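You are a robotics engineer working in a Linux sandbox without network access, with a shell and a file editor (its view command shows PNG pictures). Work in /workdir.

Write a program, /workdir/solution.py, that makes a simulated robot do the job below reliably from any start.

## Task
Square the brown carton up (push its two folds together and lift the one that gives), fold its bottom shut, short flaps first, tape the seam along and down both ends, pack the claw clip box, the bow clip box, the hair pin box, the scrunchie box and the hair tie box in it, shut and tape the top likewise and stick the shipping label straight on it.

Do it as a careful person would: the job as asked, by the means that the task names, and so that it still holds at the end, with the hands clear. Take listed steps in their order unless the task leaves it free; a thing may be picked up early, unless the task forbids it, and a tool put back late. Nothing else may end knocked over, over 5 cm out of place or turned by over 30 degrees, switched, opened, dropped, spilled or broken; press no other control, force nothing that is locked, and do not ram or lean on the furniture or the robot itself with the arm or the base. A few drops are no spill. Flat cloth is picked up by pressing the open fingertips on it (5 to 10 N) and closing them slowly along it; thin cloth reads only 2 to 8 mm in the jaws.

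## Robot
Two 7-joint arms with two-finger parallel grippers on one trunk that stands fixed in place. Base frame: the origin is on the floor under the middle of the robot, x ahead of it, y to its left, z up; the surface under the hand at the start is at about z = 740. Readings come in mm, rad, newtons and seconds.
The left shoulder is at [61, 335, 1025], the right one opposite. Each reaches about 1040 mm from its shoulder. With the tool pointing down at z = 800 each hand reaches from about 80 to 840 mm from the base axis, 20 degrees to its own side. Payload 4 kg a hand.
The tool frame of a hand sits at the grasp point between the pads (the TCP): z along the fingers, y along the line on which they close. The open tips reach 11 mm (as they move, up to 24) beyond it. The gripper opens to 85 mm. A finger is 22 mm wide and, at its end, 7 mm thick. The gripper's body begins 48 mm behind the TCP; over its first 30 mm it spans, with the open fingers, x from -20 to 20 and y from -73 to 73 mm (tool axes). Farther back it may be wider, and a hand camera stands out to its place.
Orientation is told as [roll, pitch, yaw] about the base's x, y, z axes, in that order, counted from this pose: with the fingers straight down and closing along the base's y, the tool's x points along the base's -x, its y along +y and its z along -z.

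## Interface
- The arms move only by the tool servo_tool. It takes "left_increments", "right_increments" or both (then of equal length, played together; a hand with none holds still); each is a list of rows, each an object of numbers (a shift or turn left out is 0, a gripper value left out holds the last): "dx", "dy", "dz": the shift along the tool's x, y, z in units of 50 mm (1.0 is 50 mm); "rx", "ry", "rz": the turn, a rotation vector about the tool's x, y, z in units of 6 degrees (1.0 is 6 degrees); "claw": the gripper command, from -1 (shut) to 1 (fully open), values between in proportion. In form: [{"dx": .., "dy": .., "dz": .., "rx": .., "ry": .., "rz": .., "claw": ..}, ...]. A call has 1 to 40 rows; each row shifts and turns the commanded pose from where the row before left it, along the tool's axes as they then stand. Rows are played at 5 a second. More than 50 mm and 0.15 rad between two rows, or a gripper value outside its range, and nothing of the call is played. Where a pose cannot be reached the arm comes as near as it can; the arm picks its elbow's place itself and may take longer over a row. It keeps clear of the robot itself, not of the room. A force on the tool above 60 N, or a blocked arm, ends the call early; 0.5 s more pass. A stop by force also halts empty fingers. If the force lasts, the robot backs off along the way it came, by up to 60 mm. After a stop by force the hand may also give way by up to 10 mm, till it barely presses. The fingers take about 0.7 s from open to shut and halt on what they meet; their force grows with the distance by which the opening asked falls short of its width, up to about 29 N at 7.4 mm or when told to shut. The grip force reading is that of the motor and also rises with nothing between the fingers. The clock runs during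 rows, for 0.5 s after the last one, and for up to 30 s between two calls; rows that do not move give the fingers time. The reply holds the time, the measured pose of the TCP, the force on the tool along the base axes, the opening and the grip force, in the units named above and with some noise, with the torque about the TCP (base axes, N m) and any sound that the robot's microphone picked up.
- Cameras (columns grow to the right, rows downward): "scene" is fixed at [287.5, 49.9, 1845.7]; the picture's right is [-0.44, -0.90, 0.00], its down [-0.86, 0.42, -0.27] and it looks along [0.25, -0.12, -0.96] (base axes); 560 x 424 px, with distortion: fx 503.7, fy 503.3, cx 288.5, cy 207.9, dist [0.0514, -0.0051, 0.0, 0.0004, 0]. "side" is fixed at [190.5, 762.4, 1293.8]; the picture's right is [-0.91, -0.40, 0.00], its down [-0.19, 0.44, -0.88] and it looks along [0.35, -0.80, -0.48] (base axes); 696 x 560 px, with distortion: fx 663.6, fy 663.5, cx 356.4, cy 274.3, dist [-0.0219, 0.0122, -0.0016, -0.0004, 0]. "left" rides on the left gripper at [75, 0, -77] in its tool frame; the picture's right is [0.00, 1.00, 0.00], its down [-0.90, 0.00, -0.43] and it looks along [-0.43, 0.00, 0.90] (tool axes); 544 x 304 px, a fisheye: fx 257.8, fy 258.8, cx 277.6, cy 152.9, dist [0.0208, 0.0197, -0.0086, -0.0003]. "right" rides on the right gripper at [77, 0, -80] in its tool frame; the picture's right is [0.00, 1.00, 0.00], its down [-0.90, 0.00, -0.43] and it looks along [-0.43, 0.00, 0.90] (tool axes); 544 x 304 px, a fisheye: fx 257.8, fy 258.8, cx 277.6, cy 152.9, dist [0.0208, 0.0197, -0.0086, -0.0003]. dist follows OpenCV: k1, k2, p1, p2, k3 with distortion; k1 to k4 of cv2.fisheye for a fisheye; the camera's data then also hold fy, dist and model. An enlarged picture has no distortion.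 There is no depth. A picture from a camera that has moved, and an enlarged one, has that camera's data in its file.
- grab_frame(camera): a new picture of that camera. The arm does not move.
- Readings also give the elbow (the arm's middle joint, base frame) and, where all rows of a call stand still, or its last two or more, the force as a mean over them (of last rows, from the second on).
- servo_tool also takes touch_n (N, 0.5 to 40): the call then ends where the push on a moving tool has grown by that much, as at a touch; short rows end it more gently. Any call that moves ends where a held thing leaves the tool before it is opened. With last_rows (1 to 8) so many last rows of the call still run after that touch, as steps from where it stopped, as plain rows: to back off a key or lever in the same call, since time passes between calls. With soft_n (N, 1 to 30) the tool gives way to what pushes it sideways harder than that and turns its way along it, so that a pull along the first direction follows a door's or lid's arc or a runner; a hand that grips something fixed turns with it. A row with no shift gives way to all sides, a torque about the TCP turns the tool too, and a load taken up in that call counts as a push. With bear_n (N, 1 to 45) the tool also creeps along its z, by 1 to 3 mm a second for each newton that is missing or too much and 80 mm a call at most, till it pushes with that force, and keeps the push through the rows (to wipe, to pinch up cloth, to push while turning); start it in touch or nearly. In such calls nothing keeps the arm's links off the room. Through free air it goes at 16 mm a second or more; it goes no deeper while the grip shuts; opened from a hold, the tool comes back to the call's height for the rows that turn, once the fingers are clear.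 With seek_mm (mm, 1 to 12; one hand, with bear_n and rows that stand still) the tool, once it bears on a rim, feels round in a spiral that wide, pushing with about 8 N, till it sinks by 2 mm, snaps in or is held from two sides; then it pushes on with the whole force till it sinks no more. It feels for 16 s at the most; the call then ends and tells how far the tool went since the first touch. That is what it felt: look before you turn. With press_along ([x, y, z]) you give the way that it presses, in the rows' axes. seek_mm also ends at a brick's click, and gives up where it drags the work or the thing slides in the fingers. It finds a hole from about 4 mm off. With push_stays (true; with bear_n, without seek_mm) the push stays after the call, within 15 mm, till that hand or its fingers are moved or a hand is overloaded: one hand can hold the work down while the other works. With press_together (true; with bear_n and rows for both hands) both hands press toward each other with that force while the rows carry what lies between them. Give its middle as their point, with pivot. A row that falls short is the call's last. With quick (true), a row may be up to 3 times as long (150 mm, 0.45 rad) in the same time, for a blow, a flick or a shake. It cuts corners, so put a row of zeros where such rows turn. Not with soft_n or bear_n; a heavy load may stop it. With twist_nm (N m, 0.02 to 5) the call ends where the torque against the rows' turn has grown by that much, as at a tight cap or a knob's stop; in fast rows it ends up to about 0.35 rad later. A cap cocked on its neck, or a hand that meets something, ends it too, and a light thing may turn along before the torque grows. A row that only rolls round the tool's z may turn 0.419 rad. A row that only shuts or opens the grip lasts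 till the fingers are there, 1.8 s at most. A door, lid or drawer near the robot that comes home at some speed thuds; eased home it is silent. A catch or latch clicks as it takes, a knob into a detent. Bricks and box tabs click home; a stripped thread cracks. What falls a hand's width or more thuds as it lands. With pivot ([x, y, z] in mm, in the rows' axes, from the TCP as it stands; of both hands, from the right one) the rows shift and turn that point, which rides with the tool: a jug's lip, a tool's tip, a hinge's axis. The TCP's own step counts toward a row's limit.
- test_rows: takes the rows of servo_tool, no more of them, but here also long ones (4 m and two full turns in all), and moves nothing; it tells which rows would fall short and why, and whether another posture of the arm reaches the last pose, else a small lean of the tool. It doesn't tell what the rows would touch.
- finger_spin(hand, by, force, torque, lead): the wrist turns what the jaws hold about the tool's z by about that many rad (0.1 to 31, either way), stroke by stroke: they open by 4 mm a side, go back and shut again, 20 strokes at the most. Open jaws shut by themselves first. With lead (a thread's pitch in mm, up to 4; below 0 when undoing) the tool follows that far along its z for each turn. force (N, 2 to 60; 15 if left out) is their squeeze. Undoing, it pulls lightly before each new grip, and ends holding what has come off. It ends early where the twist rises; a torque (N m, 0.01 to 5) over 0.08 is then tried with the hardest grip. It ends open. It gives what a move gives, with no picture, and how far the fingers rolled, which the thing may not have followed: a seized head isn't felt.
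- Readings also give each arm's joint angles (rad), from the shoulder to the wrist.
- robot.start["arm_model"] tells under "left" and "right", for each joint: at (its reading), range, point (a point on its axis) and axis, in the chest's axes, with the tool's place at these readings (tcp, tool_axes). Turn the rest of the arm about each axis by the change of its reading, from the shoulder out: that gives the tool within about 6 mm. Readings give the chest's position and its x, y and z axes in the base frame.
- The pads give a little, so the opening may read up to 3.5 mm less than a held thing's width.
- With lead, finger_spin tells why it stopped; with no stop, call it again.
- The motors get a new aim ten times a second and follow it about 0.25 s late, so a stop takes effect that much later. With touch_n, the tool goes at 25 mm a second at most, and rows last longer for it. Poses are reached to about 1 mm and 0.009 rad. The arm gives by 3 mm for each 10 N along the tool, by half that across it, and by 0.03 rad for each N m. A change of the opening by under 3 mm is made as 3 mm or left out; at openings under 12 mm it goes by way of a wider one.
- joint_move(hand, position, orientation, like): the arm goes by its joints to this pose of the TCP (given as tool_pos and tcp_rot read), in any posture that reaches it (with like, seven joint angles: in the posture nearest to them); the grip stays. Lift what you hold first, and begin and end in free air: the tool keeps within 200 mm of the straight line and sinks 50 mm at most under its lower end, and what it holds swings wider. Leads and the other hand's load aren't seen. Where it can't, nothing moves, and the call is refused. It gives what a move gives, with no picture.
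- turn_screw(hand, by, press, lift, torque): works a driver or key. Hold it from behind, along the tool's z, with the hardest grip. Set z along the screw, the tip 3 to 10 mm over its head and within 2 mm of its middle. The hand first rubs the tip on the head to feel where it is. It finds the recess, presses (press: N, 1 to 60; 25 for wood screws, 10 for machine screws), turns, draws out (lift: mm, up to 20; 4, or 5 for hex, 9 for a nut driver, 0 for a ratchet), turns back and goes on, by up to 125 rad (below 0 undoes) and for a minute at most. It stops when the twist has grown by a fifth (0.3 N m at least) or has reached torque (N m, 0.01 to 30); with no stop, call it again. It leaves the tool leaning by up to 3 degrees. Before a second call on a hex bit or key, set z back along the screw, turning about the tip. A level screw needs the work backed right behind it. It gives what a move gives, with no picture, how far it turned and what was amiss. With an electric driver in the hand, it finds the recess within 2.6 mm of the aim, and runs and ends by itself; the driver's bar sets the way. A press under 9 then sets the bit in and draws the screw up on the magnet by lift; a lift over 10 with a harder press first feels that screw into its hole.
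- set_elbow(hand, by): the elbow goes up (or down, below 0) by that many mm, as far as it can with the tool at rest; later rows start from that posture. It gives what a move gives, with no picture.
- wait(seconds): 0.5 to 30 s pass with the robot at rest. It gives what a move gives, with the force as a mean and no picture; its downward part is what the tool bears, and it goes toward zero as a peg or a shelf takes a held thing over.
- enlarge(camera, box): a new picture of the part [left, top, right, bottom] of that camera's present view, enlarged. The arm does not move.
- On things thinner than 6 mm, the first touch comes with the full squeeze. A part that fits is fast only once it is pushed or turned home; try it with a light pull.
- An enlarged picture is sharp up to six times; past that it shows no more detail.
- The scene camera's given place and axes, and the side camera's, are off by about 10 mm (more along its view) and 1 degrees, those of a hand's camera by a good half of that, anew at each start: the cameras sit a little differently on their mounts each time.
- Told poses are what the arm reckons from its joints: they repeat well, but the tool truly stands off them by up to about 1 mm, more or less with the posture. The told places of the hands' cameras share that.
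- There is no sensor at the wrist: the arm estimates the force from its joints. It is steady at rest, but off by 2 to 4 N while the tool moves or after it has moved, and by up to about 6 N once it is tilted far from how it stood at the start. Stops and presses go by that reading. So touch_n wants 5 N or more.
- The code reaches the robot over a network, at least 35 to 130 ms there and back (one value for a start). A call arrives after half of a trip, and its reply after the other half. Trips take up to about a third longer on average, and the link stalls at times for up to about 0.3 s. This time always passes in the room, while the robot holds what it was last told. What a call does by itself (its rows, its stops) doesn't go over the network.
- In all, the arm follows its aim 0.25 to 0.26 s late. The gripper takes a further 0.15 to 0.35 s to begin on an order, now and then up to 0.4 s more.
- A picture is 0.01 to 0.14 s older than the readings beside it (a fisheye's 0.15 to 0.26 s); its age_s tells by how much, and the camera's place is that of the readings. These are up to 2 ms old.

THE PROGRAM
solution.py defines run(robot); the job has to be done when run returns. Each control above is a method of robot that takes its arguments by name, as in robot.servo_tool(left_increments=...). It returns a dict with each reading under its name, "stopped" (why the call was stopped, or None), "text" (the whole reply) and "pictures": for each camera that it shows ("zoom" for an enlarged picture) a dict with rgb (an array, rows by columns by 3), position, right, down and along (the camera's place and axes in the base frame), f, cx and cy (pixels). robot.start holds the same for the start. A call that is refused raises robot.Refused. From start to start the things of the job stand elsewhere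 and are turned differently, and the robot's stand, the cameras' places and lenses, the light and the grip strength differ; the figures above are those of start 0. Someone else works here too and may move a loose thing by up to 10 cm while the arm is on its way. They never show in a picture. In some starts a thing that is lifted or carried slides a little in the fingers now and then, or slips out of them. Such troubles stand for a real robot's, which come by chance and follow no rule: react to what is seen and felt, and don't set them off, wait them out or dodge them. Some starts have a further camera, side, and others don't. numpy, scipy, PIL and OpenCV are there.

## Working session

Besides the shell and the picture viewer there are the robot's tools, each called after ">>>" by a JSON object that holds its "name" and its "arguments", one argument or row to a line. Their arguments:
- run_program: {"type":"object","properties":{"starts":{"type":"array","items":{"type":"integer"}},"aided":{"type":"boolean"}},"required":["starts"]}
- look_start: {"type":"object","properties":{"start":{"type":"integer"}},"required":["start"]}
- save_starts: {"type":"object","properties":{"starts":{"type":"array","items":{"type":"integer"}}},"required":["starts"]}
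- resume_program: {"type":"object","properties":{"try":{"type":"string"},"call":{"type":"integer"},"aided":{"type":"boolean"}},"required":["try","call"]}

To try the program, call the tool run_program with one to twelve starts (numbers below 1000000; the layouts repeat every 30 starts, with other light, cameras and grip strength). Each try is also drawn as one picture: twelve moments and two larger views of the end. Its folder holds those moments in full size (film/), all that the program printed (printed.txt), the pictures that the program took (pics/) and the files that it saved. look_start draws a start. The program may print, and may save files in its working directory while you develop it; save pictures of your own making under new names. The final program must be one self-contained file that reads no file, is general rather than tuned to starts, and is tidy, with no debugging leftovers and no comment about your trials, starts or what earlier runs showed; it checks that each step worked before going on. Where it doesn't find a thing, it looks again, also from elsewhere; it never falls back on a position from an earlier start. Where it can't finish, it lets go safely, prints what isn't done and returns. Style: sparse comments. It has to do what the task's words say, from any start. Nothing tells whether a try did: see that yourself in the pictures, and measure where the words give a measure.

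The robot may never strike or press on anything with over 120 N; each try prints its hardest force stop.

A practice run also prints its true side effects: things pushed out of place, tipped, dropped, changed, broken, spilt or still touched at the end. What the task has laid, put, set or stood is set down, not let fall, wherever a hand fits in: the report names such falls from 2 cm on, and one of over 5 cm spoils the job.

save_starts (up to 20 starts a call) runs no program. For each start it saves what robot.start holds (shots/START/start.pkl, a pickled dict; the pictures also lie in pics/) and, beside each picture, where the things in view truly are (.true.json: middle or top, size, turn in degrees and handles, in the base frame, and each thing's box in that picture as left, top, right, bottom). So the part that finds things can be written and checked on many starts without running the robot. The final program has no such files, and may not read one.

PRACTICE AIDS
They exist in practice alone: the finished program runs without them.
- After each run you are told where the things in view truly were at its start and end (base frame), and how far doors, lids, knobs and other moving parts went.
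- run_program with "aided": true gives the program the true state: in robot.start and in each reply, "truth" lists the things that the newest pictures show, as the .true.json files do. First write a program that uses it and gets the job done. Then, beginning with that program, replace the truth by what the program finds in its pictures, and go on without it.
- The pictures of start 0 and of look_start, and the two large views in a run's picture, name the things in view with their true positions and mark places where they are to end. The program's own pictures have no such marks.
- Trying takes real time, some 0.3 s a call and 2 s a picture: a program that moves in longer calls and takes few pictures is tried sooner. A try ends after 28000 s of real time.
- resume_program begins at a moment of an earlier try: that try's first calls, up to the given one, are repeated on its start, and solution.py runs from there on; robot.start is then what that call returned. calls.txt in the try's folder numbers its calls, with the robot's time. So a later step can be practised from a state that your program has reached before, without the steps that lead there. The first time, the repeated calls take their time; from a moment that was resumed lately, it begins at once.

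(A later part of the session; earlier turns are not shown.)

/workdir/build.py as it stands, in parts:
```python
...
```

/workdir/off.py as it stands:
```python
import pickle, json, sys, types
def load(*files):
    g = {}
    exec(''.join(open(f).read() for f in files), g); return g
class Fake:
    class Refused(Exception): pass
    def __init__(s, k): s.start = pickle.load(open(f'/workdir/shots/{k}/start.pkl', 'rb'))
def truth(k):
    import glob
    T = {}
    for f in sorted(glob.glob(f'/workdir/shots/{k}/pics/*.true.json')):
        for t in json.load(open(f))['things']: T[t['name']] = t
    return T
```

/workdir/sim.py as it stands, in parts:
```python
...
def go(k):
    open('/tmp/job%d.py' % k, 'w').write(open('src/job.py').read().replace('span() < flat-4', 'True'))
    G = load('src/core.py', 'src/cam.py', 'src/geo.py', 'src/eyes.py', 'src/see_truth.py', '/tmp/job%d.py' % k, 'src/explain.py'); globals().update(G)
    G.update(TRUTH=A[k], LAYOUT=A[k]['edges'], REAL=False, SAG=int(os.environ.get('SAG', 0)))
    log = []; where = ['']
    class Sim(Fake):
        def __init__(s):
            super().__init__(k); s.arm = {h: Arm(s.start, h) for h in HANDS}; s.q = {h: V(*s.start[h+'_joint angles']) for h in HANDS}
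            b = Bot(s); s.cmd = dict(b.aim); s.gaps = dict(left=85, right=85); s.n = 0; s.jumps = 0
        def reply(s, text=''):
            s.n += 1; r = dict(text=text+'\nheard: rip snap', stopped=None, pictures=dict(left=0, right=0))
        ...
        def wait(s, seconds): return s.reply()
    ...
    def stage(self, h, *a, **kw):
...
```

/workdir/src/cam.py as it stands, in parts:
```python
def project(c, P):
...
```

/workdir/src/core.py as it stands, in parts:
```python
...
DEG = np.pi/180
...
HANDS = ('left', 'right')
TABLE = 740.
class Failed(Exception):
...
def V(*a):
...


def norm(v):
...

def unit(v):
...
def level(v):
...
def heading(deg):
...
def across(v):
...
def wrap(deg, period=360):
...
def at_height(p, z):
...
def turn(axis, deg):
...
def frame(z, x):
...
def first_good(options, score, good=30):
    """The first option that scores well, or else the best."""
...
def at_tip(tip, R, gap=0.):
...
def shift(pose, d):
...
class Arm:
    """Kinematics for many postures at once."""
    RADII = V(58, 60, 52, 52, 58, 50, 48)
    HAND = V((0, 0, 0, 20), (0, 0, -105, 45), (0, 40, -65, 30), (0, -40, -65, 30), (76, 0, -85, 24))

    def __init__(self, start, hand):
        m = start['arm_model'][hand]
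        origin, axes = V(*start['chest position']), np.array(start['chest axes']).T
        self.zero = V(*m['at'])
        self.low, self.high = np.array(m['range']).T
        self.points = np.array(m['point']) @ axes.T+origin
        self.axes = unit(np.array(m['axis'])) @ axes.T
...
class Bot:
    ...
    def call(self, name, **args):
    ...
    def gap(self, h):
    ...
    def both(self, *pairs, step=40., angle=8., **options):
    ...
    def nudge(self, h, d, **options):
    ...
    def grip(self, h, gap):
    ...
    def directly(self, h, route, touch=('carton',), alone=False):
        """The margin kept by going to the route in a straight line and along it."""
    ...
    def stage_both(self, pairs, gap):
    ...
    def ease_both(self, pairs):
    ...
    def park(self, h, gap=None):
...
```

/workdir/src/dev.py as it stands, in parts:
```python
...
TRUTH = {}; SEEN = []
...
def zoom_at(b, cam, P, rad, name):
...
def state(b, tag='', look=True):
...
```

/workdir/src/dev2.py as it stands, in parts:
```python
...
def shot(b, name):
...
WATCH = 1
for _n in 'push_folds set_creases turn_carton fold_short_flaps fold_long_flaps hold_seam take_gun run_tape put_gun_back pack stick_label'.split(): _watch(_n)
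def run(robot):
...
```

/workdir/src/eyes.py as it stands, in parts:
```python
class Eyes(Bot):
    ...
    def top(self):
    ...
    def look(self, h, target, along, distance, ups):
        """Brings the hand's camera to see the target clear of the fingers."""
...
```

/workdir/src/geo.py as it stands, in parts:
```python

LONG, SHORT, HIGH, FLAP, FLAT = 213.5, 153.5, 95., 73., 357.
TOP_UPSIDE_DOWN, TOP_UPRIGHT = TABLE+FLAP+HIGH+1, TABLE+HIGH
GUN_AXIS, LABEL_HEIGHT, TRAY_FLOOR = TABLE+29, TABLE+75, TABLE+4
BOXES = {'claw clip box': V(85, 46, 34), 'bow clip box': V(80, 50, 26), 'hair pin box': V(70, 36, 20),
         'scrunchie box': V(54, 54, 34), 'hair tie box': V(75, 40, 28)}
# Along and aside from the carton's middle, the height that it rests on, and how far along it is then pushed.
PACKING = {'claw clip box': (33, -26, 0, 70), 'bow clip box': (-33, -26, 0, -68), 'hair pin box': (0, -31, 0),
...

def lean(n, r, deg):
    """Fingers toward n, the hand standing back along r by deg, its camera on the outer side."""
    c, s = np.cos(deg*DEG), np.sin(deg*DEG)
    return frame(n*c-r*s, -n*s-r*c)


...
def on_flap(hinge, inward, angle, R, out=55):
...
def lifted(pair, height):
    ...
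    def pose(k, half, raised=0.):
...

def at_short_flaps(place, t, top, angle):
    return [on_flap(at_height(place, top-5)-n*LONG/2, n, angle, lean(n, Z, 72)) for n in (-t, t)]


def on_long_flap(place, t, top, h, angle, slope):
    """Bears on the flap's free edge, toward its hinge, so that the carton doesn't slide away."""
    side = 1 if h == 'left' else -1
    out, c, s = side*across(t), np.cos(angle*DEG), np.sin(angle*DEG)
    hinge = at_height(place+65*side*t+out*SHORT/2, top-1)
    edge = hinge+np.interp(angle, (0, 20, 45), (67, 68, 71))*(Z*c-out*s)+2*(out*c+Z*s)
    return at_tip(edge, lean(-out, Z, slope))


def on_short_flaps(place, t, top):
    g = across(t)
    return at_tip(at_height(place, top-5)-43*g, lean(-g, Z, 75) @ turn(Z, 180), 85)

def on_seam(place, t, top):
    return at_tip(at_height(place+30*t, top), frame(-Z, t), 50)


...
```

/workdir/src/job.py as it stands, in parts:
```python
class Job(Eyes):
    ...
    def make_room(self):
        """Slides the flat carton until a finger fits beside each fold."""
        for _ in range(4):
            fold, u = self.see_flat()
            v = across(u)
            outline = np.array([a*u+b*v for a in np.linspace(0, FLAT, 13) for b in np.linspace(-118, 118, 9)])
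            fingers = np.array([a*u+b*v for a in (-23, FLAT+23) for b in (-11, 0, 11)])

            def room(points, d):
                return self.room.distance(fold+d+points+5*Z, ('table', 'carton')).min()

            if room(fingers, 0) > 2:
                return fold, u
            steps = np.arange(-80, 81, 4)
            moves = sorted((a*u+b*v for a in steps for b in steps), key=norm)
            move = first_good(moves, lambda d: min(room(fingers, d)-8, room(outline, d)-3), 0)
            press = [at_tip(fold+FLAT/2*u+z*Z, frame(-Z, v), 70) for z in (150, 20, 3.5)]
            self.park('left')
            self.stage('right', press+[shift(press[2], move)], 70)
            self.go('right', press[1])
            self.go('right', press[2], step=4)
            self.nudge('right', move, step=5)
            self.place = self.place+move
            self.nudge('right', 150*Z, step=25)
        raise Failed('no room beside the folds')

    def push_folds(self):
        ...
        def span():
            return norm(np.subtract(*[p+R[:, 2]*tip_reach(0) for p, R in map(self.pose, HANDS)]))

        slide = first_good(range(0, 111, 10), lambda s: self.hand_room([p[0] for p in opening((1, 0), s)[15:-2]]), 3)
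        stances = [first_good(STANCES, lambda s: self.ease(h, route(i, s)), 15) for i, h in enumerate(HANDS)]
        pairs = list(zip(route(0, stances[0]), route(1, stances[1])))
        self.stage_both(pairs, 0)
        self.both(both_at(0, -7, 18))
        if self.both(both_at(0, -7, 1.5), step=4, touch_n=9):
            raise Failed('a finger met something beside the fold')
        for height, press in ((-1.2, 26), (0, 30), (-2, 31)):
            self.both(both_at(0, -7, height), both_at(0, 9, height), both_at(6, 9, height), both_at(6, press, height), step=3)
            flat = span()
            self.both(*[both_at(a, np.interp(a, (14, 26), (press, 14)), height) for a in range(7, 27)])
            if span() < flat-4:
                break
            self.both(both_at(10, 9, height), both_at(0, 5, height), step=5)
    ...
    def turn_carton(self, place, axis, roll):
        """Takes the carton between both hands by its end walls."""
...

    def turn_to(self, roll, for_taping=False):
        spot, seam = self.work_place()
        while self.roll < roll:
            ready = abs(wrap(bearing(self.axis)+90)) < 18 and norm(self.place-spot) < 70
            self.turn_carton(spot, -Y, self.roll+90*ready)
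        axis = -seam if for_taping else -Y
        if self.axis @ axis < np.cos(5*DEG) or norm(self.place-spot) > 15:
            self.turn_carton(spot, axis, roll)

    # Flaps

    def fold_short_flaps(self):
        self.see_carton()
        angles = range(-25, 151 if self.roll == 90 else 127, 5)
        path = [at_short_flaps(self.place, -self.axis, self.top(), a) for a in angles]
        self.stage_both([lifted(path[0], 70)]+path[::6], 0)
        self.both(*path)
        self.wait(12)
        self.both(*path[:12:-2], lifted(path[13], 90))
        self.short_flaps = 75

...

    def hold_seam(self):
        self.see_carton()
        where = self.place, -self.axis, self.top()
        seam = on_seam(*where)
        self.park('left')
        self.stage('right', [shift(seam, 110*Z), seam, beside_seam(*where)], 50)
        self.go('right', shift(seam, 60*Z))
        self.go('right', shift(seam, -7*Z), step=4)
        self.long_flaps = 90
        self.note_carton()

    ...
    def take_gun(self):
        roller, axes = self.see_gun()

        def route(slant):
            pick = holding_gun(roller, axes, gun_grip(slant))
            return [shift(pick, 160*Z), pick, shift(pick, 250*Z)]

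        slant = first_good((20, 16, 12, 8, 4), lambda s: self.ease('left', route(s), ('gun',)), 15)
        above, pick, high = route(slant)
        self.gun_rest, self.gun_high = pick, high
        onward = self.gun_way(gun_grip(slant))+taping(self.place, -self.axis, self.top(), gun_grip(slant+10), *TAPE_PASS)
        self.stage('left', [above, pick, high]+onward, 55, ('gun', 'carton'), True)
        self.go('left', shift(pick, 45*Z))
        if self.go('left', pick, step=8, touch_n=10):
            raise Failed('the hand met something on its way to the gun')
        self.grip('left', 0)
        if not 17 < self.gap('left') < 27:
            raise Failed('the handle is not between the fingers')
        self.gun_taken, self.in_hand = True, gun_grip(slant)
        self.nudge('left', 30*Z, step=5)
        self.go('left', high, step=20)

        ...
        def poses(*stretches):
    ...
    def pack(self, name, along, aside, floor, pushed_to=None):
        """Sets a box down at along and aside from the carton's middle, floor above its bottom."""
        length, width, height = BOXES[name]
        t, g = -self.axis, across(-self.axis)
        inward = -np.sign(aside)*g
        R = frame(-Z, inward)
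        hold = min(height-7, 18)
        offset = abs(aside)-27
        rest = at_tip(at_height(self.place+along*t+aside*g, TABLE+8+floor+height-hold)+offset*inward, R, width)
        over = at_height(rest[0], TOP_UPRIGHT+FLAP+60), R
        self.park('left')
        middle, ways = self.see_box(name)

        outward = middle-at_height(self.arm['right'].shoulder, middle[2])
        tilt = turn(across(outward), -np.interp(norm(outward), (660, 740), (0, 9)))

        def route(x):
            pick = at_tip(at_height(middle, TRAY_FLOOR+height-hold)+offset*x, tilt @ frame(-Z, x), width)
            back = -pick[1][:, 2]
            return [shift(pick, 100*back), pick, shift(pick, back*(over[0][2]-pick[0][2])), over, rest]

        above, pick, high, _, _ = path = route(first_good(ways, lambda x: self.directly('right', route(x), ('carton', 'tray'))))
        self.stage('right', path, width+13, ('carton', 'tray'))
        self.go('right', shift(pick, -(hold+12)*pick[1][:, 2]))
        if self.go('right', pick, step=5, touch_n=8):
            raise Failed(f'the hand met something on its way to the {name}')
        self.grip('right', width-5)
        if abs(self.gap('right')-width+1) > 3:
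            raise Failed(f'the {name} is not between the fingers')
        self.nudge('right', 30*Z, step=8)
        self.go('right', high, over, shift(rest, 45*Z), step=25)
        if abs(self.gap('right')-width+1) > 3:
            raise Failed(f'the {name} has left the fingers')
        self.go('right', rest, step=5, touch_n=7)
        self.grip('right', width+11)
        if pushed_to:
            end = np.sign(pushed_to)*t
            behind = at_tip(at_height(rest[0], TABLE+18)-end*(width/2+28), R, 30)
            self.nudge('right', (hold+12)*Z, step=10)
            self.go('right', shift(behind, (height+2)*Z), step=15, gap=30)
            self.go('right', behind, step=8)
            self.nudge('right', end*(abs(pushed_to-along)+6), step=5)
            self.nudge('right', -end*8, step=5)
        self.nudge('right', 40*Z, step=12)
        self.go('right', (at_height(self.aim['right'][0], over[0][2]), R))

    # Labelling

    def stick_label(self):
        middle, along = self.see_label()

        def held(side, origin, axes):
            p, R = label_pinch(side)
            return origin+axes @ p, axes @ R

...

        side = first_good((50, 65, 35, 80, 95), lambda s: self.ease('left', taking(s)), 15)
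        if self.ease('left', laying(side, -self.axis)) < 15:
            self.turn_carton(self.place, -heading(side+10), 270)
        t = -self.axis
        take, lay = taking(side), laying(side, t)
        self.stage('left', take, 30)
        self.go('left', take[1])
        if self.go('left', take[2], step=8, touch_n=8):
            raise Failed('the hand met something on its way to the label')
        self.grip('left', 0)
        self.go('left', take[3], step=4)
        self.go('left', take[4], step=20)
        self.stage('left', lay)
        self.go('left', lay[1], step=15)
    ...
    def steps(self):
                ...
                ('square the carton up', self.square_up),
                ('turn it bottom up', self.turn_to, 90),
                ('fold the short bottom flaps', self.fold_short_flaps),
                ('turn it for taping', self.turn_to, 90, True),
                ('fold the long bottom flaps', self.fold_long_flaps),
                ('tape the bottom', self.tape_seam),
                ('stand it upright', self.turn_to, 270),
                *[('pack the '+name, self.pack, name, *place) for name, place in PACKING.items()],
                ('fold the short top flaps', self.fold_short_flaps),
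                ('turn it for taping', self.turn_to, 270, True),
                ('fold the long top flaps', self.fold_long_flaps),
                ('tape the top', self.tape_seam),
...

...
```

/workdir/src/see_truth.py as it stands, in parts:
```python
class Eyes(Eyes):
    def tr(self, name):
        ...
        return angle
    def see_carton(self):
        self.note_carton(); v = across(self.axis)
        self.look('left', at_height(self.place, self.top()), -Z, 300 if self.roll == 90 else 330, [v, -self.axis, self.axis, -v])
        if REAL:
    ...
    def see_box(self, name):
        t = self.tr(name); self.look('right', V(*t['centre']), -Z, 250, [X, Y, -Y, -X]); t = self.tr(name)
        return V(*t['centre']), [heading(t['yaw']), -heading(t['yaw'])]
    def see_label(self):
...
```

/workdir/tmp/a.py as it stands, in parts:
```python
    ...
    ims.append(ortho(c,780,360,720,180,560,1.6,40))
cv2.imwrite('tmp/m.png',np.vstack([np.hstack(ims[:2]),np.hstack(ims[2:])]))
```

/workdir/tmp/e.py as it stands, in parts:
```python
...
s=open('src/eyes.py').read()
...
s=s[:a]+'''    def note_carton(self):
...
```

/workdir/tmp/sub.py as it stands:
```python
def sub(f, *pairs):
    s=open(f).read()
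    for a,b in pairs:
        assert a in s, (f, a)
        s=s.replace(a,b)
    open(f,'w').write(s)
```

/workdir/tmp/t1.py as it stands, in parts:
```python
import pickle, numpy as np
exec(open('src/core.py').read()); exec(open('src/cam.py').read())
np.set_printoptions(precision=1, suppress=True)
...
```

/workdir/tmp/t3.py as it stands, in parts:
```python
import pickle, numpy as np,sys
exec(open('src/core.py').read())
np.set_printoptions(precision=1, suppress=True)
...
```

```bash
cd /workdir && cat > tmp/ed.py <<'EOF'
from sub import sub
sub('src/job.py',
("""        if self.go('right', pick, step=5, touch_n=8):
""","""        if self.go('right', pick, step=5, touch_n=12):
"""),
("""        self.go('right', high, over, shift(rest, 45*Z), step=25)
        if abs(self.gap('right')-width+1) > 3:
            raise Failed(f'the {name} has left the fingers')
        self.go('right', rest, step=5, touch_n=7)
""","""        self.go('right', high, over, step=25)
        if abs(self.gap('right')-width+1) > 3:
            raise Failed(f'the {name} has left the fingers')
        self.go('right', shift(rest, 20*Z), rest, step=5, touch_n=14)
"""),
("""-end*(width/2+28), R, 30)""","""-end*(width/2+20), R, 12)"""),
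("step=15, gap=30)","step=15, gap=12)"),
("abs(pushed_to-along)+6)","abs(pushed_to-along)+7)"),
("""        length, width, height = BOXES[name]
""","""        self.park('left')
        self.see_carton('right')
        length, width, height = BOXES[name]
"""),
("""        self.park('left')
        middle, ways""","""        middle, ways"""),
("touch_n=9","touch_n=12"),("step=8, touch_n=10","step=8, touch_n=12"),("step=8, touch_n=8","step=8, touch_n=12"))
sub('src/see_truth.py',("def see_carton(self):","def see_carton(self, h='left'):"),("self.look('left', at_height(self.place, self.top()), -Z","self.look(h, at_height(self.place, self.top()), -Z"))
EOF
PYTHONPATH=tmp python3 tmp/ed.py
cat > exp/e31.py <<'EOF'

_pack = Job.pack
def pack(self, *a):
    _pack(self, *a); t = -self.axis; g = across(t); T = TRUTH; self.call('grab_frame', camera='right')
    rel = lambda q: '%.0f %.0f z%.0f' % ((V(*q)-self.place) @ t, (V(*q)-self.place) @ g, q[2])
    print('  carton', rel(T['brown carton inside']['top']), [n[:6]+' '+rel(b['centre'])+' t%.0f' % b['tilt'] for n, b in T.items() if n.endswith(' box') and norm(V(*b['centre'])-self.place) < 130])
Job.pack = pack
_go = Job.go
def go(self, h, *poses, **k):
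    if sys._getframe(1).f_code.co_name == 'fold_long_flaps':
        if len(poses) == 19:
            _go(self, h, poses[0], **k); state(self, '  %s 0' % h)
            for i in range(1, 19, 3):
                _go(self, h, *poses[i:i+3], **k); state(self, '  %s %d' % (h, 3*i+6))
                if i in (1, 7, 13): shot(self, 'long')
            return
    return _go(self, h, *poses, **k)
Job.go = go
LAST = 16
EOF
python3 build.py truth add=exp/e31.py resume=049:8
```

```text
/workdir/runs/049_start0 t 635.2
298 635.2 s wait
299 635.3 s grab_frame
300 635.3 s grab_frame
```

>>> {"name": "resume_program", "arguments": {
  "try": "049_start0",
  "call": 300,
  "aided": true
}}

```text
start 0: the program ran to its end; ended at 760 s after 71 calls; force stops 1, the hardest at 91 N; side effects: none; picture: runs/053_start0/film.png
truly, at the start (base frame, mm): brown carton middle [535.0, -16.0, 742.0], turned -103.0 degrees; claw clip box middle [573.0, -518.0, 761.0], turned 158.0 degrees; brown carton inside top [496.0, -7.0, 818.0], turned -103.0 degrees; bow clip box middle [484.0, -477.0, 757.0], turned 153.0 degrees; hair pin box middle [604.0, -458.0, 754.0], turned 154.0 degrees; scrunchie box middle [520.0, -380.0, 761.0], turned 160.0 degrees; hair tie box middle [628.0, -398.0, 758.0], turned 157.0 degrees; shipping label middle [596.0, 381.0, 815.0], turned -107.0 degrees; white order tray middle [556.0, -439.0, 747.0], turned 156.0 degrees; brown carton left wall middle [542.0, 14.0, 748.0], turned to 2.0 degrees (shut 90.0, open 0.0); brown carton left bottom flap middle [464.0, 32.0, 748.0], turned to 0.0 degrees (shut 90.0, open 0.0); blue tape gun middle [596.0, 210.0, 769.0], turned -3.0 degrees; brown carton left top flap middle [619.0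, -5.0, 748.0], turned to 0.0 degrees (shut 90.0, open 0.0); brown carton front bottom flap middle [453.0, 4.0, 742.0], turned to 0.0 degrees (shut 90.0, open 0.0); brown carton front top flap middle [616.0, -35.0, 742.0], turned to 0.0 degrees (shut 90.0, open 0.0); brown carton right top flap middle [572.0, -209.0, 744.0], turned to -0.0 degrees (shut 90.0, open 0.0)
truly, at the end (base frame, mm): brown carton middle [609.0, -26.0, 787.0], turned -86.0 degrees; claw clip box middle [546.0, 21.0, 770.0], turned -163.0 degrees; brown carton inside top [533.0, -30.0, 748.0], turned -86.0 degrees; bow clip box middle [566.0, -57.0, 760.0], turned -177.0 degrees; hair pin box middle [608.0, -452.0, 754.0], turned 154.0 degrees; scrunchie box middle [525.0, -374.0, 761.0], turned 160.0 degrees; hair tie box middle [632.0, -393.0, 758.0], turned 157.0 degrees; shipping label middle [596.0, 381.0, 815.0], turned -107.0 degrees; brown carton left top flap middle [526.0, 74.0, 867.0], turned to 1.3 degrees (shut 90.0, open 0.0); brown carton right top flap middle [540.0, -139.0, 867.0], turned to -0.0 degrees (shut 90.0, open 0.0); white order tray middle [559.0, -433.0, 747.0], turned 156.0 degrees; label feeder middle [629.0, 371.0, 793.0], turned -107.0 degrees; blue tape gun middle [597.0, 209.0, 769.0], turned -3.0 degrees; brown carton left wall middle [526.0, 75.0, 787.0], turned to 88.6 degrees (shut 90.0, open 0.0); brown carton right wall middle [540.0, -139.0, 787.0], turned to 88.6 degrees (shut 90.0, open 0.0); brown carton back top flap middle [456.0, -39.0, 871.0], turned to -1.2 degrees (shut 90.0, open 0.0)
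truly, parts that move: brown carton left wall turns from 90 (shut) to 0 (open) degrees: 2 at the start, 2 to 88.7 on the way, 88.6 at the end; brown carton left bottom flap turns from 90 (shut) to 0 (open) degrees: 0 at the start, 0 to 89.8 on the way, 89.7 at the end; brown carton left top flap turns from 90 (shut) to 0 (open) degrees: 0 at the start, 0 to 1.4 on the way, 1.3 at the end; brown carton front bottom flap turns from 90 (shut) to 0 (open) degrees: 0 at the start, 0 to 90.1 on the way, 90 at the end; brown carton front top flap turns from 90 (shut) to 0 (open) degrees: 0 at the start, -1.6 to 0.3 on the way, -1.4 at the end; brown carton right top flap turns from 90 (shut) to 0 (open) degrees: -0 at the start, -0 to -0 on the way, -0 at the end; brown carton back top flap turns from 90 (shut) to 0 (open) degrees: 1.1 at the start, -1.2 to 1.1 on the way, -1.2 at the end; brown carton back wall turns from 90 (shut) to 0 (open) degrees: 91.3 at the start, 91.3 to 91.4 on the way, 91.4 at the end
#8 pack the claw clip box t=639
    carton off [-2. -1.  0.] 0.0
    STOP stopped in row 33 (right hand): the force on the tool changed by as much as was  t=676 [0.5, 0.1, 0.3] [1.8, -0.8, -0.6]
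pack t=689 l[3,0,0] r[2,0,-3] bw=91 fbf=90 ftf=-1 ltf=1 lw=89 rw=89 | c[607,-33,787] y-86 t90
  carton 20 -6 z748 ['claw c 72 -18 z770 t90']
#9 pack the bow clip box t=689
    carton off [ 6. 20.  0.] 4.0
    STOP stopped in row 33 (right hand): the force on the tool changed by as much as was  t=722 [0.3, 0.3, 0.5] [1.1, -1.6, -1.4]
    STOP stopped in row 4 (right hand): the force on the tool passed its limit at 91 N (t t=729 [1.4, -0.4, 1.1] [2.7, -0.3, 0.0]
pack t=729 l[1,0,1] r[3,0,0] bbf=90 bw=91 fbf=90 ftf=-1 lbf=90 lw=89 rbf=90 rw=89 | c[610,-21,787] y-86 t90
pack: stopped in row 4 (right hand): the force on the tool passed its limit at 91 N (the readings are from after the stop); the commanded pose is now the measured one
    carton off [2. 9. 0.] 0.0
pack t=744 l[1,1,0] r[2,0,-3] btf=-1 bw=91 ftf=-1 ltf=1 lw=89 rbf=90 rw=89 | c[609,-26,787] y-86 t90
pack: the right arm has no clear way
    carton off [0. 0. 0.] 0.0
pack t=754 l[2,0,0] r[1,-1,-2] btf=-1 bw=91 ftf=-1 ltf=1 lw=89 rbf=90 rw=89 | c[609,-26,787] y-86 t90
pack: the right arm has no clear way
Not done: pack the bow clip box, pack the hair pin box, pack the scrunchie box, pack the hair tie box, fold the short top flaps, turn it for taping, fold the long top flaps
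```

```bash
cd /workdir && cat > exp/e32.py <<'EOF'

def run(robot):
    b = Job(robot); c = robot.start['pictures']['side']; b.park('right')
    P = V(450, 150, 930); d = unit(P-c['position']); z = frame(d, -Z)[:, 0]
    for k, (x, gap) in enumerate(((np.cross(d, z), 46), (d, 46), (d, 0), (d, 85))):
        R = frame(z, x); b.stage('left', [(P, R)], gap); b.grip('left', gap); b.wait(.5)
        zoom_at(b, 'side', P-90*z, 190, 'h%d' % k); pickle.dump(b.pose('left'), open('pose%d.pkl' % k, 'wb'))
EOF
python3 build.py truth add=exp/e32.py
```

```text
(no output)
```

>>> {"name": "run_program", "arguments": {
  "starts": [0],
  "aided": true
}}

```text
start 0: the program ran to its end; ended at 33 s after 22 calls; force stops 0; side effects: none; picture: runs/054_start0/film.png
truly, at the start (base frame, mm): brown carton middle [535.0, -16.0, 742.0], turned -103.0 degrees; claw clip box middle [573.0, -518.0, 761.0], turned 158.0 degrees; brown carton inside top [496.0, -7.0, 818.0], turned -103.0 degrees; bow clip box middle [484.0, -477.0, 757.0], turned 153.0 degrees; hair pin box middle [604.0, -458.0, 754.0], turned 154.0 degrees; scrunchie box middle [520.0, -380.0, 761.0], turned 160.0 degrees; hair tie box middle [628.0, -398.0, 758.0], turned 157.0 degrees; shipping label middle [596.0, 381.0, 815.0], turned -107.0 degrees; white order tray middle [556.0, -439.0, 747.0], turned 156.0 degrees; brown carton left wall middle [542.0, 14.0, 748.0], turned to 2.0 degrees (shut 90.0, open 0.0); brown carton left bottom flap middle [464.0, 32.0, 748.0], turned to 0.0 degrees (shut 90.0, open 0.0); blue tape gun middle [596.0, 210.0, 769.0], turned -3.0 degrees; brown carton left top flap middle [619.0, -5.0, 748.0], turned to 0.0 degrees (shut 90.0, open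 0.0); brown carton front bottom flap middle [453.0, 4.0, 742.0], turned to 0.0 degrees (shut 90.0, open 0.0); brown carton front top flap middle [616.0, -35.0, 742.0], turned to 0.0 degrees (shut 90.0, open 0.0); brown carton right top flap middle [572.0, -209.0, 744.0], turned to -0.0 degrees (shut 90.0, open 0.0)
truly, at the end (base frame, mm): brown carton middle [535.0, -16.0, 742.0], turned -103.0 degrees; claw clip box middle [573.0, -518.0, 761.0], turned 158.0 degrees; brown carton inside top [496.0, -7.0, 818.0], turned -103.0 degrees; bow clip box middle [484.0, -477.0, 757.0], turned 153.0 degrees; hair pin box middle [604.0, -458.0, 754.0], turned 154.0 degrees; scrunchie box middle [520.0, -380.0, 761.0], turned 160.0 degrees; hair tie box middle [628.0, -398.0, 758.0], turned 157.0 degrees; shipping label middle [596.0, 381.0, 815.0], turned -107.0 degrees; brown carton left bottom flap middle [464.0, 32.0, 748.0], turned to 0.0 degrees (shut 90.0, open 0.0); brown carton front bottom flap middle [453.0, 4.0, 742.0], turned to 0.0 degrees (shut 90.0, open 0.0); blue tape gun middle [596.0, 210.0, 769.0], turned -3.0 degrees; brown carton left wall middle [542.0, 14.0, 748.0], turned to 2.0 degrees (shut 90.0, open 0.0); brown carton left top flap middle [619.0, -5.0, 748.0], turned to 0.0 degrees (shut 90.0, open 0.0); brown carton front top flap middle [616.0, -35.0, 742.0], turned to 0.0 degrees (shut 90.0, open 0.0); label feeder middle [629.0, 371.0, 793.0], turned -107.0 degrees; brown carton back bottom flap middle [419.0, -142.0, 751.0], turned to 0.0 degrees (shut 90.0, open 0.0)
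truly, parts that move: brown carton left wall turns from 90 (shut) to 0 (open) degrees: 2 at the start, 2 to 2 on the way, 2 at the end; brown carton left bottom flap turns from 90 (shut) to 0 (open) degrees: 0 at the start, 0 to 0 on the way, 0 at the end; brown carton left top flap turns from 90 (shut) to 0 (open) degrees: 0 at the start, 0 to 0 on the way, 0 at the end; brown carton front bottom flap turns from 90 (shut) to 0 (open) degrees: 0 at the start, 0 to 0 on the way, 0 at the end; brown carton front top flap turns from 90 (shut) to 0 (open) degrees: 0 at the start, 0 to 0 on the way, 0 at the end; brown carton right top flap turns from 90 (shut) to 0 (open) degrees: -0 at the start, -0 to -0 on the way, -0 at the end; brown carton back wall turns from 90 (shut) to 0 (open) degrees: 178 at the start, 178 to 178 on the way, 178 at the end; brown carton back bottom flap turns from 90 (shut) to 0 (open) degrees: 0 at the start, 0 to 0 on the way, 0 at the end
```

```bash
cd /workdir && cat > tmp/t4.py <<'EOF'
import pickle, numpy as np,sys
exec(open('src/core.py').read()); exec(open('src/cam.py').read())
out=[]
for k in range(4):
    c=pickle.load(open(f'runs/054_start0/h{k}.pkl','rb')); p,R=pickle.load(open(f'runs/054_start0/pose{k}.pkl','rb'))
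    a=R[:,0] if k==0 else R[:,1]
    u,w=np.meshgrid(np.arange(-130,130,.55),np.arange(-250,50,.55))
    uv=project(c,p+u[...,None]*a+w[...,None]*R[:,2]).astype(np.float32)
    im=cv2.remap(c['rgb'][:,:,::-1],uv[...,0],uv[...,1],cv2.INTER_CUBIC); im=(255*(im/255.)**.6).astype(np.uint8).copy()
    for x in range(-120,130,20):
        i=int((x+130)/.55); im[::4,i]=(0,0,255); cv2.putText(im,str(x),(i-10,10),0,.3,(255,0,0))
    for x in range(-240,50,20):
        i=int((x+250)/.55); im[i,::4]=(0,0,255); cv2.putText(im,str(x),(0,i),0,.3,(255,0,0))
    out.append(im)
cv2.imwrite('tmp/m.png',np.hstack(out))
EOF
python3 tmp/t4.py
```

```text
(no output)
```

View /workdir/tmp/m.png

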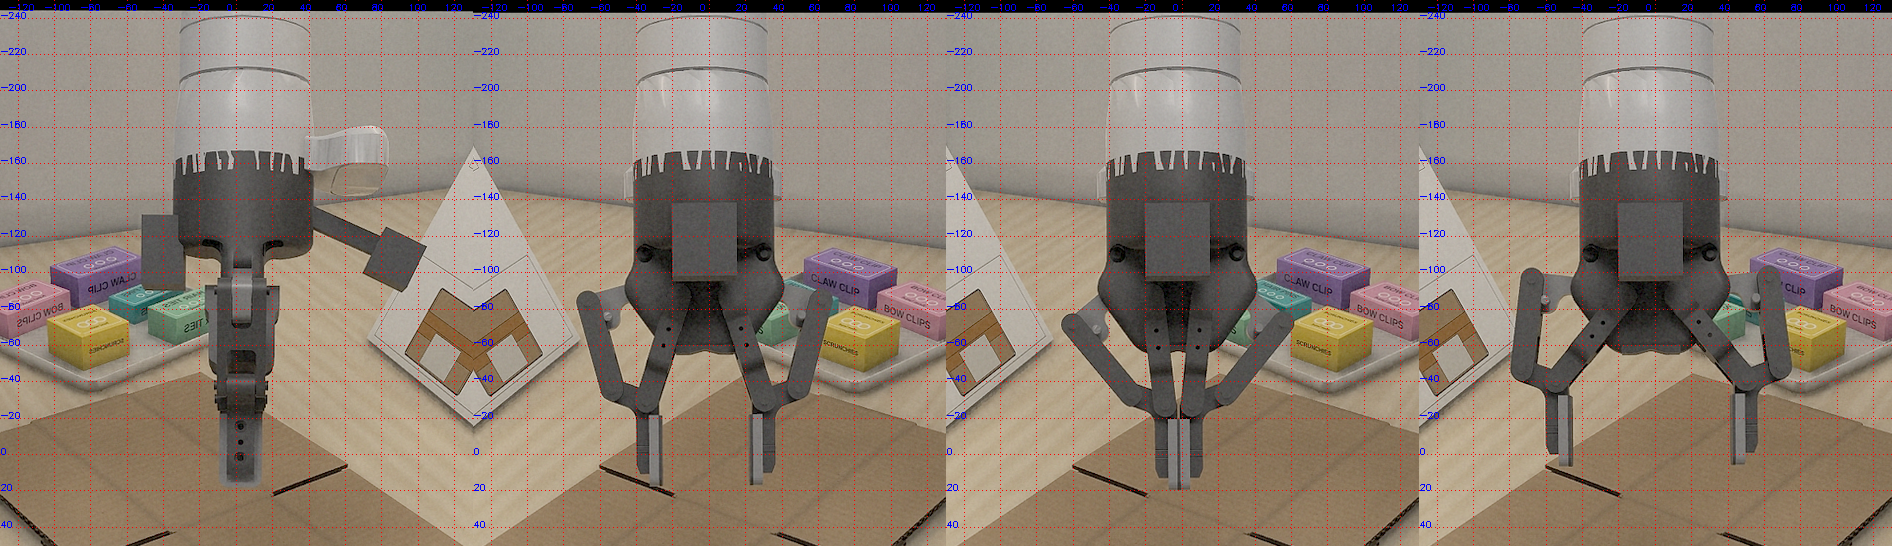

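```bash
cd /workdir
grep -n "long" -A14 src/mv1.py | head -60; cat sim.py
```

```text
4:    """Fingers toward n, the hand standing back along r by g degrees, its camera on the outer side."""
5-    return frame(n*np.cos(g*DEG)-r*np.sin(g*DEG), -n*np.sin(g*DEG)-r*np.cos(g*DEG))
6-def side_pose(point, n, r, g, gap):
7-    R = lean(n, r, g); return point-R[:, 2]*tip_reach(gap)+R[:, 0]*10, R
8-def tip_over(b, c, u, c1, u1, rho=35, g=46, gap=70, roll=90):
9-    yaw = wrap(bearing(u1)-bearing(u)); hold = LONG/2+1.75-5
10-    def poses(c, k, half):
11-        w = turn(Z, yaw*k) @ u; r = turn(w, rho-roll*k) @ Z
12-        return [side_pose(c-s*w*half, s*w, r, g, gap) for s in (1, -1)]
13-    top = TABLE+160 if roll else c[2]+15
14-    A = [poses(at_height(c, TABLE+270), 0, 150), poses(c, 0, 140)]
15-    W = [poses(at_height(c+(c1-c)*k, top), k, hold) for k in np.linspace(0, 1, 19)]
16-    E = [poses(c1, 1, 140), poses(at_height(c1, TABLE+270), 1, 150)]
17-    for i, h in enumerate(HANDS): b.stage(h, [p[i] for p in A+W+E], gap, alone=True)
18-    b.both(A[1]); b.both(poses(c, 0, 118), step=10); b.both(poses(c, 0, hold), step=3); state(b, 'squeeze')
--
39:def fold_long(b, c, t, top, along=30):
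40-    """top: height of the shut flaps' upper face"""
41:    g = np.cross(Z, t); RL = lean(-g, Z, 48); RR = lean(-t, Z, 90); m = at_height(c+along*t, top-2)
42-    def pair(a, lift=0):
43-        L = flap_pose(m+g*SHORT/2, -g, a, RL, s=np.interp(a, (30, 80), (55, 42)))
44-        f = Z*np.cos(a*DEG)+g*np.sin(a*DEG); o = Z*np.sin(a*DEG)-g*np.cos(a*DEG)
45-        R = touching(m-g*SHORT/2+55*f+2*o+Z*4*np.sin(a*DEG)*0, o, RR, 0)
46-        return [shift(L, lift*Z), shift(R, lift*Z)]
47-    hold = at_tip(m+2*Z, RR, 30)
48-    for i, h in enumerate(HANDS): b.stage(h, [p[i] for p in (pair(-25, 110), pair(-25), pair(45), pair(90))], 0, alone=True)
49-    b.both(pair(-25))
50:    b.both(*[pair(a) for a in np.arange(-20, 46, 5)]); state(b, 'long45')
51:    b.both(*[pair(a) for a in np.arange(50, 81, 5)]); state(b, 'long80')
52-    b.go('left', pair(88)[0], pair(98)[0], step=4); state(b, 'L down')
53-    b.go('right', shift(hold, 3*Z), step=4, gap=30); state(b, 'cross')
54-    b.go('right', shift(hold, -8*Z), step=3); state(b, 'press')
55-    b.nudge('left', 20*Z+10*g, step=6); b.nudge('left', 100*Z+60*g); state(b, 'alone')
56-SLANT = 20
57-def gun_pose(roller, G):
58-    gx, gy, gz = G.T; s = SLANT*DEG
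59-    return roller+G @ V(-184.5, 30, 3), frame(gx*np.sin(s)-gz*np.cos(s), gx)
60-def gun_axes(t, lam):
61-    gz = np.cross(Z, t); gx = -(Z*np.cos(lam*DEG)+t*np.sin(lam*DEG)); return np.column_stack([gx, np.cross(gz, gx), gz])
62-def roller_now(b):
63-    p, R = b.pose('left'); p0, R0 = gun_pose(V(0, 0, 0), np.eye(3)); return p-R @ R0.T @ p0
64-def take_gun(b, roller, yaw):
65-    P = gun_pose(roller, turn(Z, yaw))
"""Kinematic dry run of the job on the 30 layouts: python3 sim.py [layouts]"""
import sys, os; os.environ['OMP_NUM_THREADS'] = '1'
from off import *
import numpy as np, io, contextlib, traceback
A = pickle.load(open('/workdir/tmp/layouts.pkl', 'rb'))
def go(k):
    open('/tmp/job%d.py' % k, 'w').write(open('src/job.py').read().replace('span() < flat-4', 'True'))
    G = load('src/core.py', 'src/cam.py', 'src/geo.py', 'src/eyes.py', 'src/see_truth.py', '/tmp/job%d.py' % k, 'src/explain.py'); globals().update(G)
    G.update(TRUTH=A[k], LAYOUT=A[k]['edges'], REAL=False, SAG=int(os.environ.get('SAG', 0)))
    log = []; where = ['']
    class Sim(Fake):
        def __init__(s):
            super().__init__(k); s.arm = {h: Arm(s.start, h) for h in HANDS}; s.q = {h: V(*s.start[h+'_joint angles']) for h in HANDS}
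            b = Bot(s); s.cmd = dict(b.aim); s.gaps = dict(left=85, right=85); s.n = 0; s.jumps = 0
        def reply(s, text=''):
            s.n += 1; r = dict(text=text+'\nheard: rip snap', stopped=None, pictures=dict(left=0, right=0))
            for h in HANDS:
                p, R = s.cmd[h]; r.update({h+'_tool_pos': p, h+'_tcp_rot': Rotation.from_matrix(R @ DOWN.T).as_euler('xyz'), h+'_joint angles': s.q[h], h+'_finger_gap': s.gaps[h], h+'_wrist_force': Z*0})
            return r
        def servo_tool(s, **a):
            for h in HANDS:
                for row in a.get(h+'_increments', ()):
                    p, R = s.cmd[h]; d = V(row['dx'], row['dy'], row['dz'])*50; w = V(row['rx'], row['ry'], row['rz'])*6*DEG
                    assert norm(d) < 50 and norm(w) < .15
                    s.cmd[h] = p+R @ d, R @ Rotation.from_rotvec(w).as_matrix(); Q, miss = s.arm[h].solve(s.q[h][None], s.cmd[h], 3); s.q[h] = Q[0]
                    if 'claw' in row: s.gaps[h] = (row['claw']+1)*42.5+3 if row['claw'] > -1 else 22
                    if miss[0] > .006:
                        if not any(l[0] == 'MISS' and l[1] == where[0].split('/')[-1] for l in log): log.append(('MISS', where[0].split('/')[-1], h[0]))
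                        continue
                    B, r = s.arm[h].balls(Q); m = min((J.room.distance(B[0, :5])-r[:5]).min(), (J.room.distance(B[0, 5:7], ('carton',))-r[5:7]).min())
                    if m < -3 and not any(l[0] == 'HIT' and l[1] == where[0].split('/')[-1] for l in log): log.append(('HIT', where[0].split('/')[-1], h[0], int(m)))
            return s.reply()
        def joint_move(s, hand, position, orientation, like):
            s.q[hand] = V(*like); s.cmd[hand] = V(*position), Rotation.from_euler('xyz', orientation).as_matrix() @ DOWN; s.jumps += 1; return s.reply()
        def set_elbow(s, hand, by):
            arm = s.arm[hand]; q = s.q[hand][None]
            for _ in range(25):
                c = [arm.solve(q+d*V(0, 0, .05, 0, 0, 0, 0), s.cmd[hand], 3) for d in (1, -1)]
                c = [x[0] for x in c if x[1][0] < 1e-3]+[q]; q = max(c, key=lambda Q: arm.balls(Q)[0][0, 1, 2])
            s.q[hand] = q[0]; return s.reply()
        def wait(s, seconds): return s.reply()
        def grab_frame(s, camera): return s.reply()
    st = Bot.stage
    def stage(self, h, *a, **kw):
        where[0] = '/'.join(f.name for f in traceback.extract_stack()[:-1] if f.name not in ('attempt', 'work', 'go', '<module>', 'worker', 'mapstar', 'stage', 'stage_both', '<listcomp>') and f.filename == '<string>')+str(self.roll)
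        why = lambda: explain(self, h, a[0], a[2] if len(a) > 2 else ('carton',), kw.get('alone', len(a) > 3 and a[3]))
        w = where[0]
        try: m = st(self, h, *a, **kw)
        except Failed:
            if sum(f.name == 'stage' for f in traceback.extract_stack()) > 1: raise
            log.append(('/'.join(w.split('/')[-2:]), h[0], 'X', why())); Q, m = self.postures(h, a[0], ('carton',), True)
            self.jump(h, a[0][0], Q[m.argmax()]); return 0
        if m < int(os.environ.get('LIM', 8)): log.append((w.split('/')[-1], h[0], int(m), why()))
        return m
    Bot.stage = stage
    def attempt(self, step, *args, times=1): return step(*args)
    Job.attempt = attempt
    s = Sim(); J = Job(s); end = 'ok'
    try: [step[1](*step[2:]) for step in J.steps()]
    except Failed as e: end = 'FAIL %s' % e
    return '%2d %s calls %d jumps %d spot %s %s' % (k, end, s.n, s.jumps, str(J.work_place()[0][:2])+' %.0f' % bearing(J.work_place()[1]), ' '.join(':'.join(map(str, l)) for l in log))
if __name__ == '__main__':
    from multiprocessing import Pool
    with Pool(2) as p:
        for r in p.imap(go, list(map(int, sys.argv[1:])) or range(30)): print(r, flush=True)
```

```bash
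cd /workdir && cat > tmp/t5.py <<'EOF'
import pickle, numpy as np,sys
exec(open('src/core.py').read()); exec(open('src/geo.py').read())
A=pickle.load(open('tmp/layouts.pkl','rb'))
for k in range(30):
    T=A[k]; tr=T['white order tray']; R=turn(Z,tr['yaw']); s=''
    for n in BOXES:
        b=T[n]; p=(V(*b['centre'])-tr['centre'])@R; s+=' %s(%3.0f %3.0f %2.0f)'%(n[:6],p[0],p[1],wrap(b['yaw']-tr['yaw'],180))
    if k<14: print(k,tr['size'],s)
print({n:A[0][n] for n in BOXES})
EOF
python3 tmp/t5.py
```

```text
0 [215.0, 205.0, 14.0]  claw c(-48  65  2) bow cl( 50  64 -3) hair p(-52  -2 -2) scrunc( 56 -41  4) hair t(-49 -67  1)
1 [215.0, 205.0, 14.0]  claw c(-47  66  2) bow cl( 50  64 -3) hair p(-52  -1 -2) scrunc( 57 -40  4) hair t(-49 -66  1)
2 [215.0, 205.0, 14.0]  claw c(-49  66  2) bow cl( 50  64 -3) hair p(-52  -3 -2) scrunc( 56 -40  4) hair t(-50 -67  1)
3 [215.0, 205.0, 14.0]  claw c(-48  67  2) bow cl( 50  64 -3) hair p(-52  -2 -2) scrunc( 55 -40  4) hair t(-51 -65  1)Traceback (most recent call last):
  File "/workdir/tmp/t5.py", line 8, in <module>
    if k<14: print(k,tr['size'],s)
                     ~~^^^^^^^^
KeyError: 'size'
```

```bash
cd /workdir && cat > tmp/ed.py <<'EOF'
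from sub import sub
import re
s=open('src/job.py').read()
a=s.index("    def fold_short_flaps"); b=s.index("    def hold_seam")
s=s[:a]+'''    def bend_flaps(self, paths, seconds):
        """Both hands bend two opposite flaps at once, so that the carton stays where it is, and crease them."""
        path = first_good(paths, lambda p: self.ease_both([lifted(p[0], 70)]+p[::5]), 15)
        self.stage_both([lifted(path[0], 70)]+path[::5], 0)
        self.both(path[0], step=12)
        stuck = self.both(*path[1:], touch_n=25)
        if not stuck:
            self.wait(seconds)
            self.both(*path[:len(path)//2:-2])
        self.both(lifted([self.aim[h] for h in HANDS], 90), step=15)
        if stuck:
            raise Failed('something is in the way of the flaps')

    def fold_short_flaps(self):
        """Creased this far, they spring back no higher than level."""
        self.see_carton()
        where = self.place, -self.axis, self.top()
        self.bend_flaps([[at_short_flaps(*where, a) for a in range(-25, 161, 5)]], 12)
        self.short_flaps = 90

    def fold_long_flaps(self):
        self.see_carton()
        where = self.place, -self.axis, self.top()
        self.bend_flaps([[at_long_flaps(*where, a, slope) for a in range(round(self.long_flaps)-30, 96, 4)] for slope in (55, 62)], 6)
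        self.long_flaps = 51

    def spread_long_flaps(self):
        """Makes room for the hand inside."""
        self.see_carton()
        where = self.place, -self.axis, self.top()
        self.bend_flaps([[in_long_flaps(*where, a) for a in range(-12, 61, 4)]], 2)
        self.long_flaps = -30

'''+s[b:]
a=s.index("    def pack("); b=s.index("    # Labelling")
s=s[:a]+'''    def pack(self, name, aside, floor, lengthwise=False):
        """Sets a box down aside from the carton's middle, at the height floor."""
        self.park('left')
        self.see_carton('right')
        middle, along = self.see_box(name)
        length, width, height = BOXES[name]
        span, hold = (length if lengthwise else width), min(height-8, 17)
        inward = -np.sign(aside)*across(-self.axis)
        outward = middle-at_height(self.arm['right'].shoulder, middle[2])
        tilt = turn(across(outward), -np.interp(norm(outward), (660, 740), (0, 9)))

        def route(x):
            R = tilt @ lean(-x, Z, 85)
            pick = at_tip(at_height(middle, TRAY_FLOOR+height-hold), R, span)
            slope = 90+np.arcsin(R[:, 2] @ x)/DEG
            rest = at_tip(at_height(self.place-abs(aside)*inward, floor+height-hold), lean(-inward, Z, slope), span)
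            return [shift(pick, -100*R[:, 2]), pick, shift(pick, -200*R[:, 2]), (at_height(rest[0], 970), rest[1]), rest]

        x = across(along) if lengthwise else along
        above, pick, high, over, rest = path = route(first_good((x, -x), lambda x: self.directly('right', route(x), ('carton', 'tray'))))
        self.stage('right', path, span+11, ('carton', 'tray'))
        self.go('right', shift(pick, -(hold+12)*pick[1][:, 2]))
        if self.go('right', pick, step=5, touch_n=12):
            raise Failed(f'the hand met something on its way to the {name}')
        self.grip('right', span-5)
        if abs(self.gap('right')-span+1) > 3:
            raise Failed(f'the {name} is not between the fingers')
        self.nudge('right', 30*Z, step=8)
        self.go('right', high, over, step=25)
        if abs(self.gap('right')-span+1) > 3:
            raise Failed(f'the {name} has left the fingers')
        self.go('right', rest, step=5, touch_n=12)
        self.grip('right', span+8)
        self.nudge('right', -25*rest[1][:, 2], step=6)
        self.go('right', over, step=20)

'''+s[b:]
open('src/job.py','w').write(s)
sub('src/job.py',
("""                ('turn it bottom up', self.turn_to, 90),
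                ('fold the short bottom flaps', self.fold_short_flaps),
                ('turn it for taping', self.turn_to, 90, True),
""","""                ('turn it bottom up', self.turn_to, 90),
                ('fold the short bottom flaps', self.fold_short_flaps),
"""),
("""                *[('pack the '""","""                ('spread the top flaps', self.spread_long_flaps),
                *[('pack the '"""),
("""                ('turn it for taping', self.turn_to, 270, True),
""",""),
("def turn_to(self, roll, for_taping=False):","def turn_to(self, roll):"),
("""        axis = -seam if for_taping else -Y
        if self.axis @ axis < np.cos(5*DEG) or norm(self.place-spot) > 15:
            self.turn_carton(spot, axis, roll)
""","""        if self.axis @ -seam < np.cos(5*DEG) or norm(self.place-spot) > 15:
            self.turn_carton(spot, -seam, roll)
"""))
s=open('src/geo.py').read()
a=s.index("def at_short_flaps"); b=s.index("def on_seam")
s=s[:a]+'''def at_short_flaps(place, t, top, angle):
    return [on_flap(at_height(place, top-6)-n*LONG/2, n, angle, lean(n, Z, 72)) for n in (-t, t)]


def at_long_flaps(place, t, top, angle, slope):
    g, slope, out = across(t), np.interp(angle, (0, 80), (72, slope)), np.interp(angle, (30, 80), (55, 46))
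    return [on_flap(at_height(place, top-2)-n*SHORT/2, n, angle, lean(n, Z, slope), out) for n in (-g, g)]


def in_long_flaps(place, t, top, angle):
    g = across(t)
    return [on_flap(at_height(place, top-2)+n*SHORT/2, n, angle, lean(-n, Z, 75), 58) for n in (g, -g)]


'''+s[b:]
a=s.index("# Along and aside from"); b=s.index("def lean")
s=s[:a]+'''# Two stacks in the middle, clear of the short flaps' swing: how far aside, at what height, and whether held by its length.
PACKING = {'claw clip box': (-27, TABLE+4), 'bow clip box': (-28, TABLE+38), 'hair pin box': (38, TABLE+7.5, True),
           'scrunchie box': (42, TABLE+27.5), 'hair tie box': (-4, TABLE+64)}


'''+s[b:]
s=s.replace("213.5, 153.5, 95., 73., 357.","213.5, 153.5, 95., 73., 357.")
open('src/geo.py','w').write(s)
sub('src/see_truth.py',("return V(*t['centre']), [heading(t['yaw']), -heading(t['yaw'])]","return V(*t['centre']), heading(t['yaw'])"))
sub('src/core.py',("HAND = V((0, 0, 0, 20), (0, 0, -105, 45), (0, 40, -65, 30), (0, -40, -65, 30), (76, 0, -85, 24))","HAND = V((0, 0, 0, 20), (-10, 0, -108, 47), (0, 42, -65, 30), (0, -42, -65, 30), (84, 0, -102, 21), (58, 0, -157, 35))"))
sub('src/dev2.py',("'push_folds set_creases turn_carton fold_short_flaps","'push_folds set_creases turn_carton spread_long_flaps fold_short_flaps"))
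EOF
PYTHONPATH=tmp python3 tmp/ed.py; cat src/explain.py; time python3 sim.py 0 3
```

```text
def explain(b, h, route, touch=('carton',), alone=False):
    Q, m = b.postures(h, route, touch, alone); q = Q[m.argmax()][None]; arm = b.arm[h]; worst = (1e9,)
    P = dense({h: route[0]}, {h: route}, 50, 10)[h]
    for k, pose in enumerate(P):
        q, miss = arm.solve(q, pose, 3); j = np.minimum(q-arm.low, arm.high-q)[0]*250; B, r = arm.balls(q); B = B[0]
        c = [(j.min(), 'j%d' % (j.argmin()+1)), (100-miss[0]*2e4, 'miss')]
        for n in list(b.room.boxes)+['table', 'wall']:
            rm = Room(); rm.boxes = {n: b.room.boxes[n]} if n in b.room.boxes else {}; rm.wall = b.room.wall if n == 'wall' else -1e4
            d = rm.distance(B, () if n == 'table' else ('table',))-r; d[7] = 1e3; d[8:] += 15
            if n == 'table' or n.split()[0] in touch: d[8:] = 1e3
            if n.split()[0] in touch: d[5:] = 1e3
            c.append((d.min(), '%s/ball%d' % (n, d.argmin())))
        c.append((b.clearance(h, q, touch, alone)[0]+.1, 'self'))
        w = min(c)
        if w[0] < worst[0]-.1 and worst[0] > -15: worst = (w[0], w[1], '%d/%d' % (k, len(P)))
    return '[%.0f %s @%s]' % worst
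 0 ok calls 459 jumps 25 spot [530. -45.] 40 push_folds0:l:6:[6 gun roll/ball10 @3/45] fold_short_flaps/bend_flaps90:l:X:[-10623 miss @0/10] MISS:bend_flaps90:l tape_seam/run_tape270:l:X:[27 feeder/ball5 @24/35]
 3 ok calls 485 jumps 26 spot [525. -60.] 40 push_folds0:l:7:[7 gun roll/ball10 @3/45] fold_short_flaps/bend_flaps90:l:X:[-12744 miss @0/10] MISS:bend_flaps90:l
real	0m32.919s
user	1m3.172s
sys	0m0.428s
```

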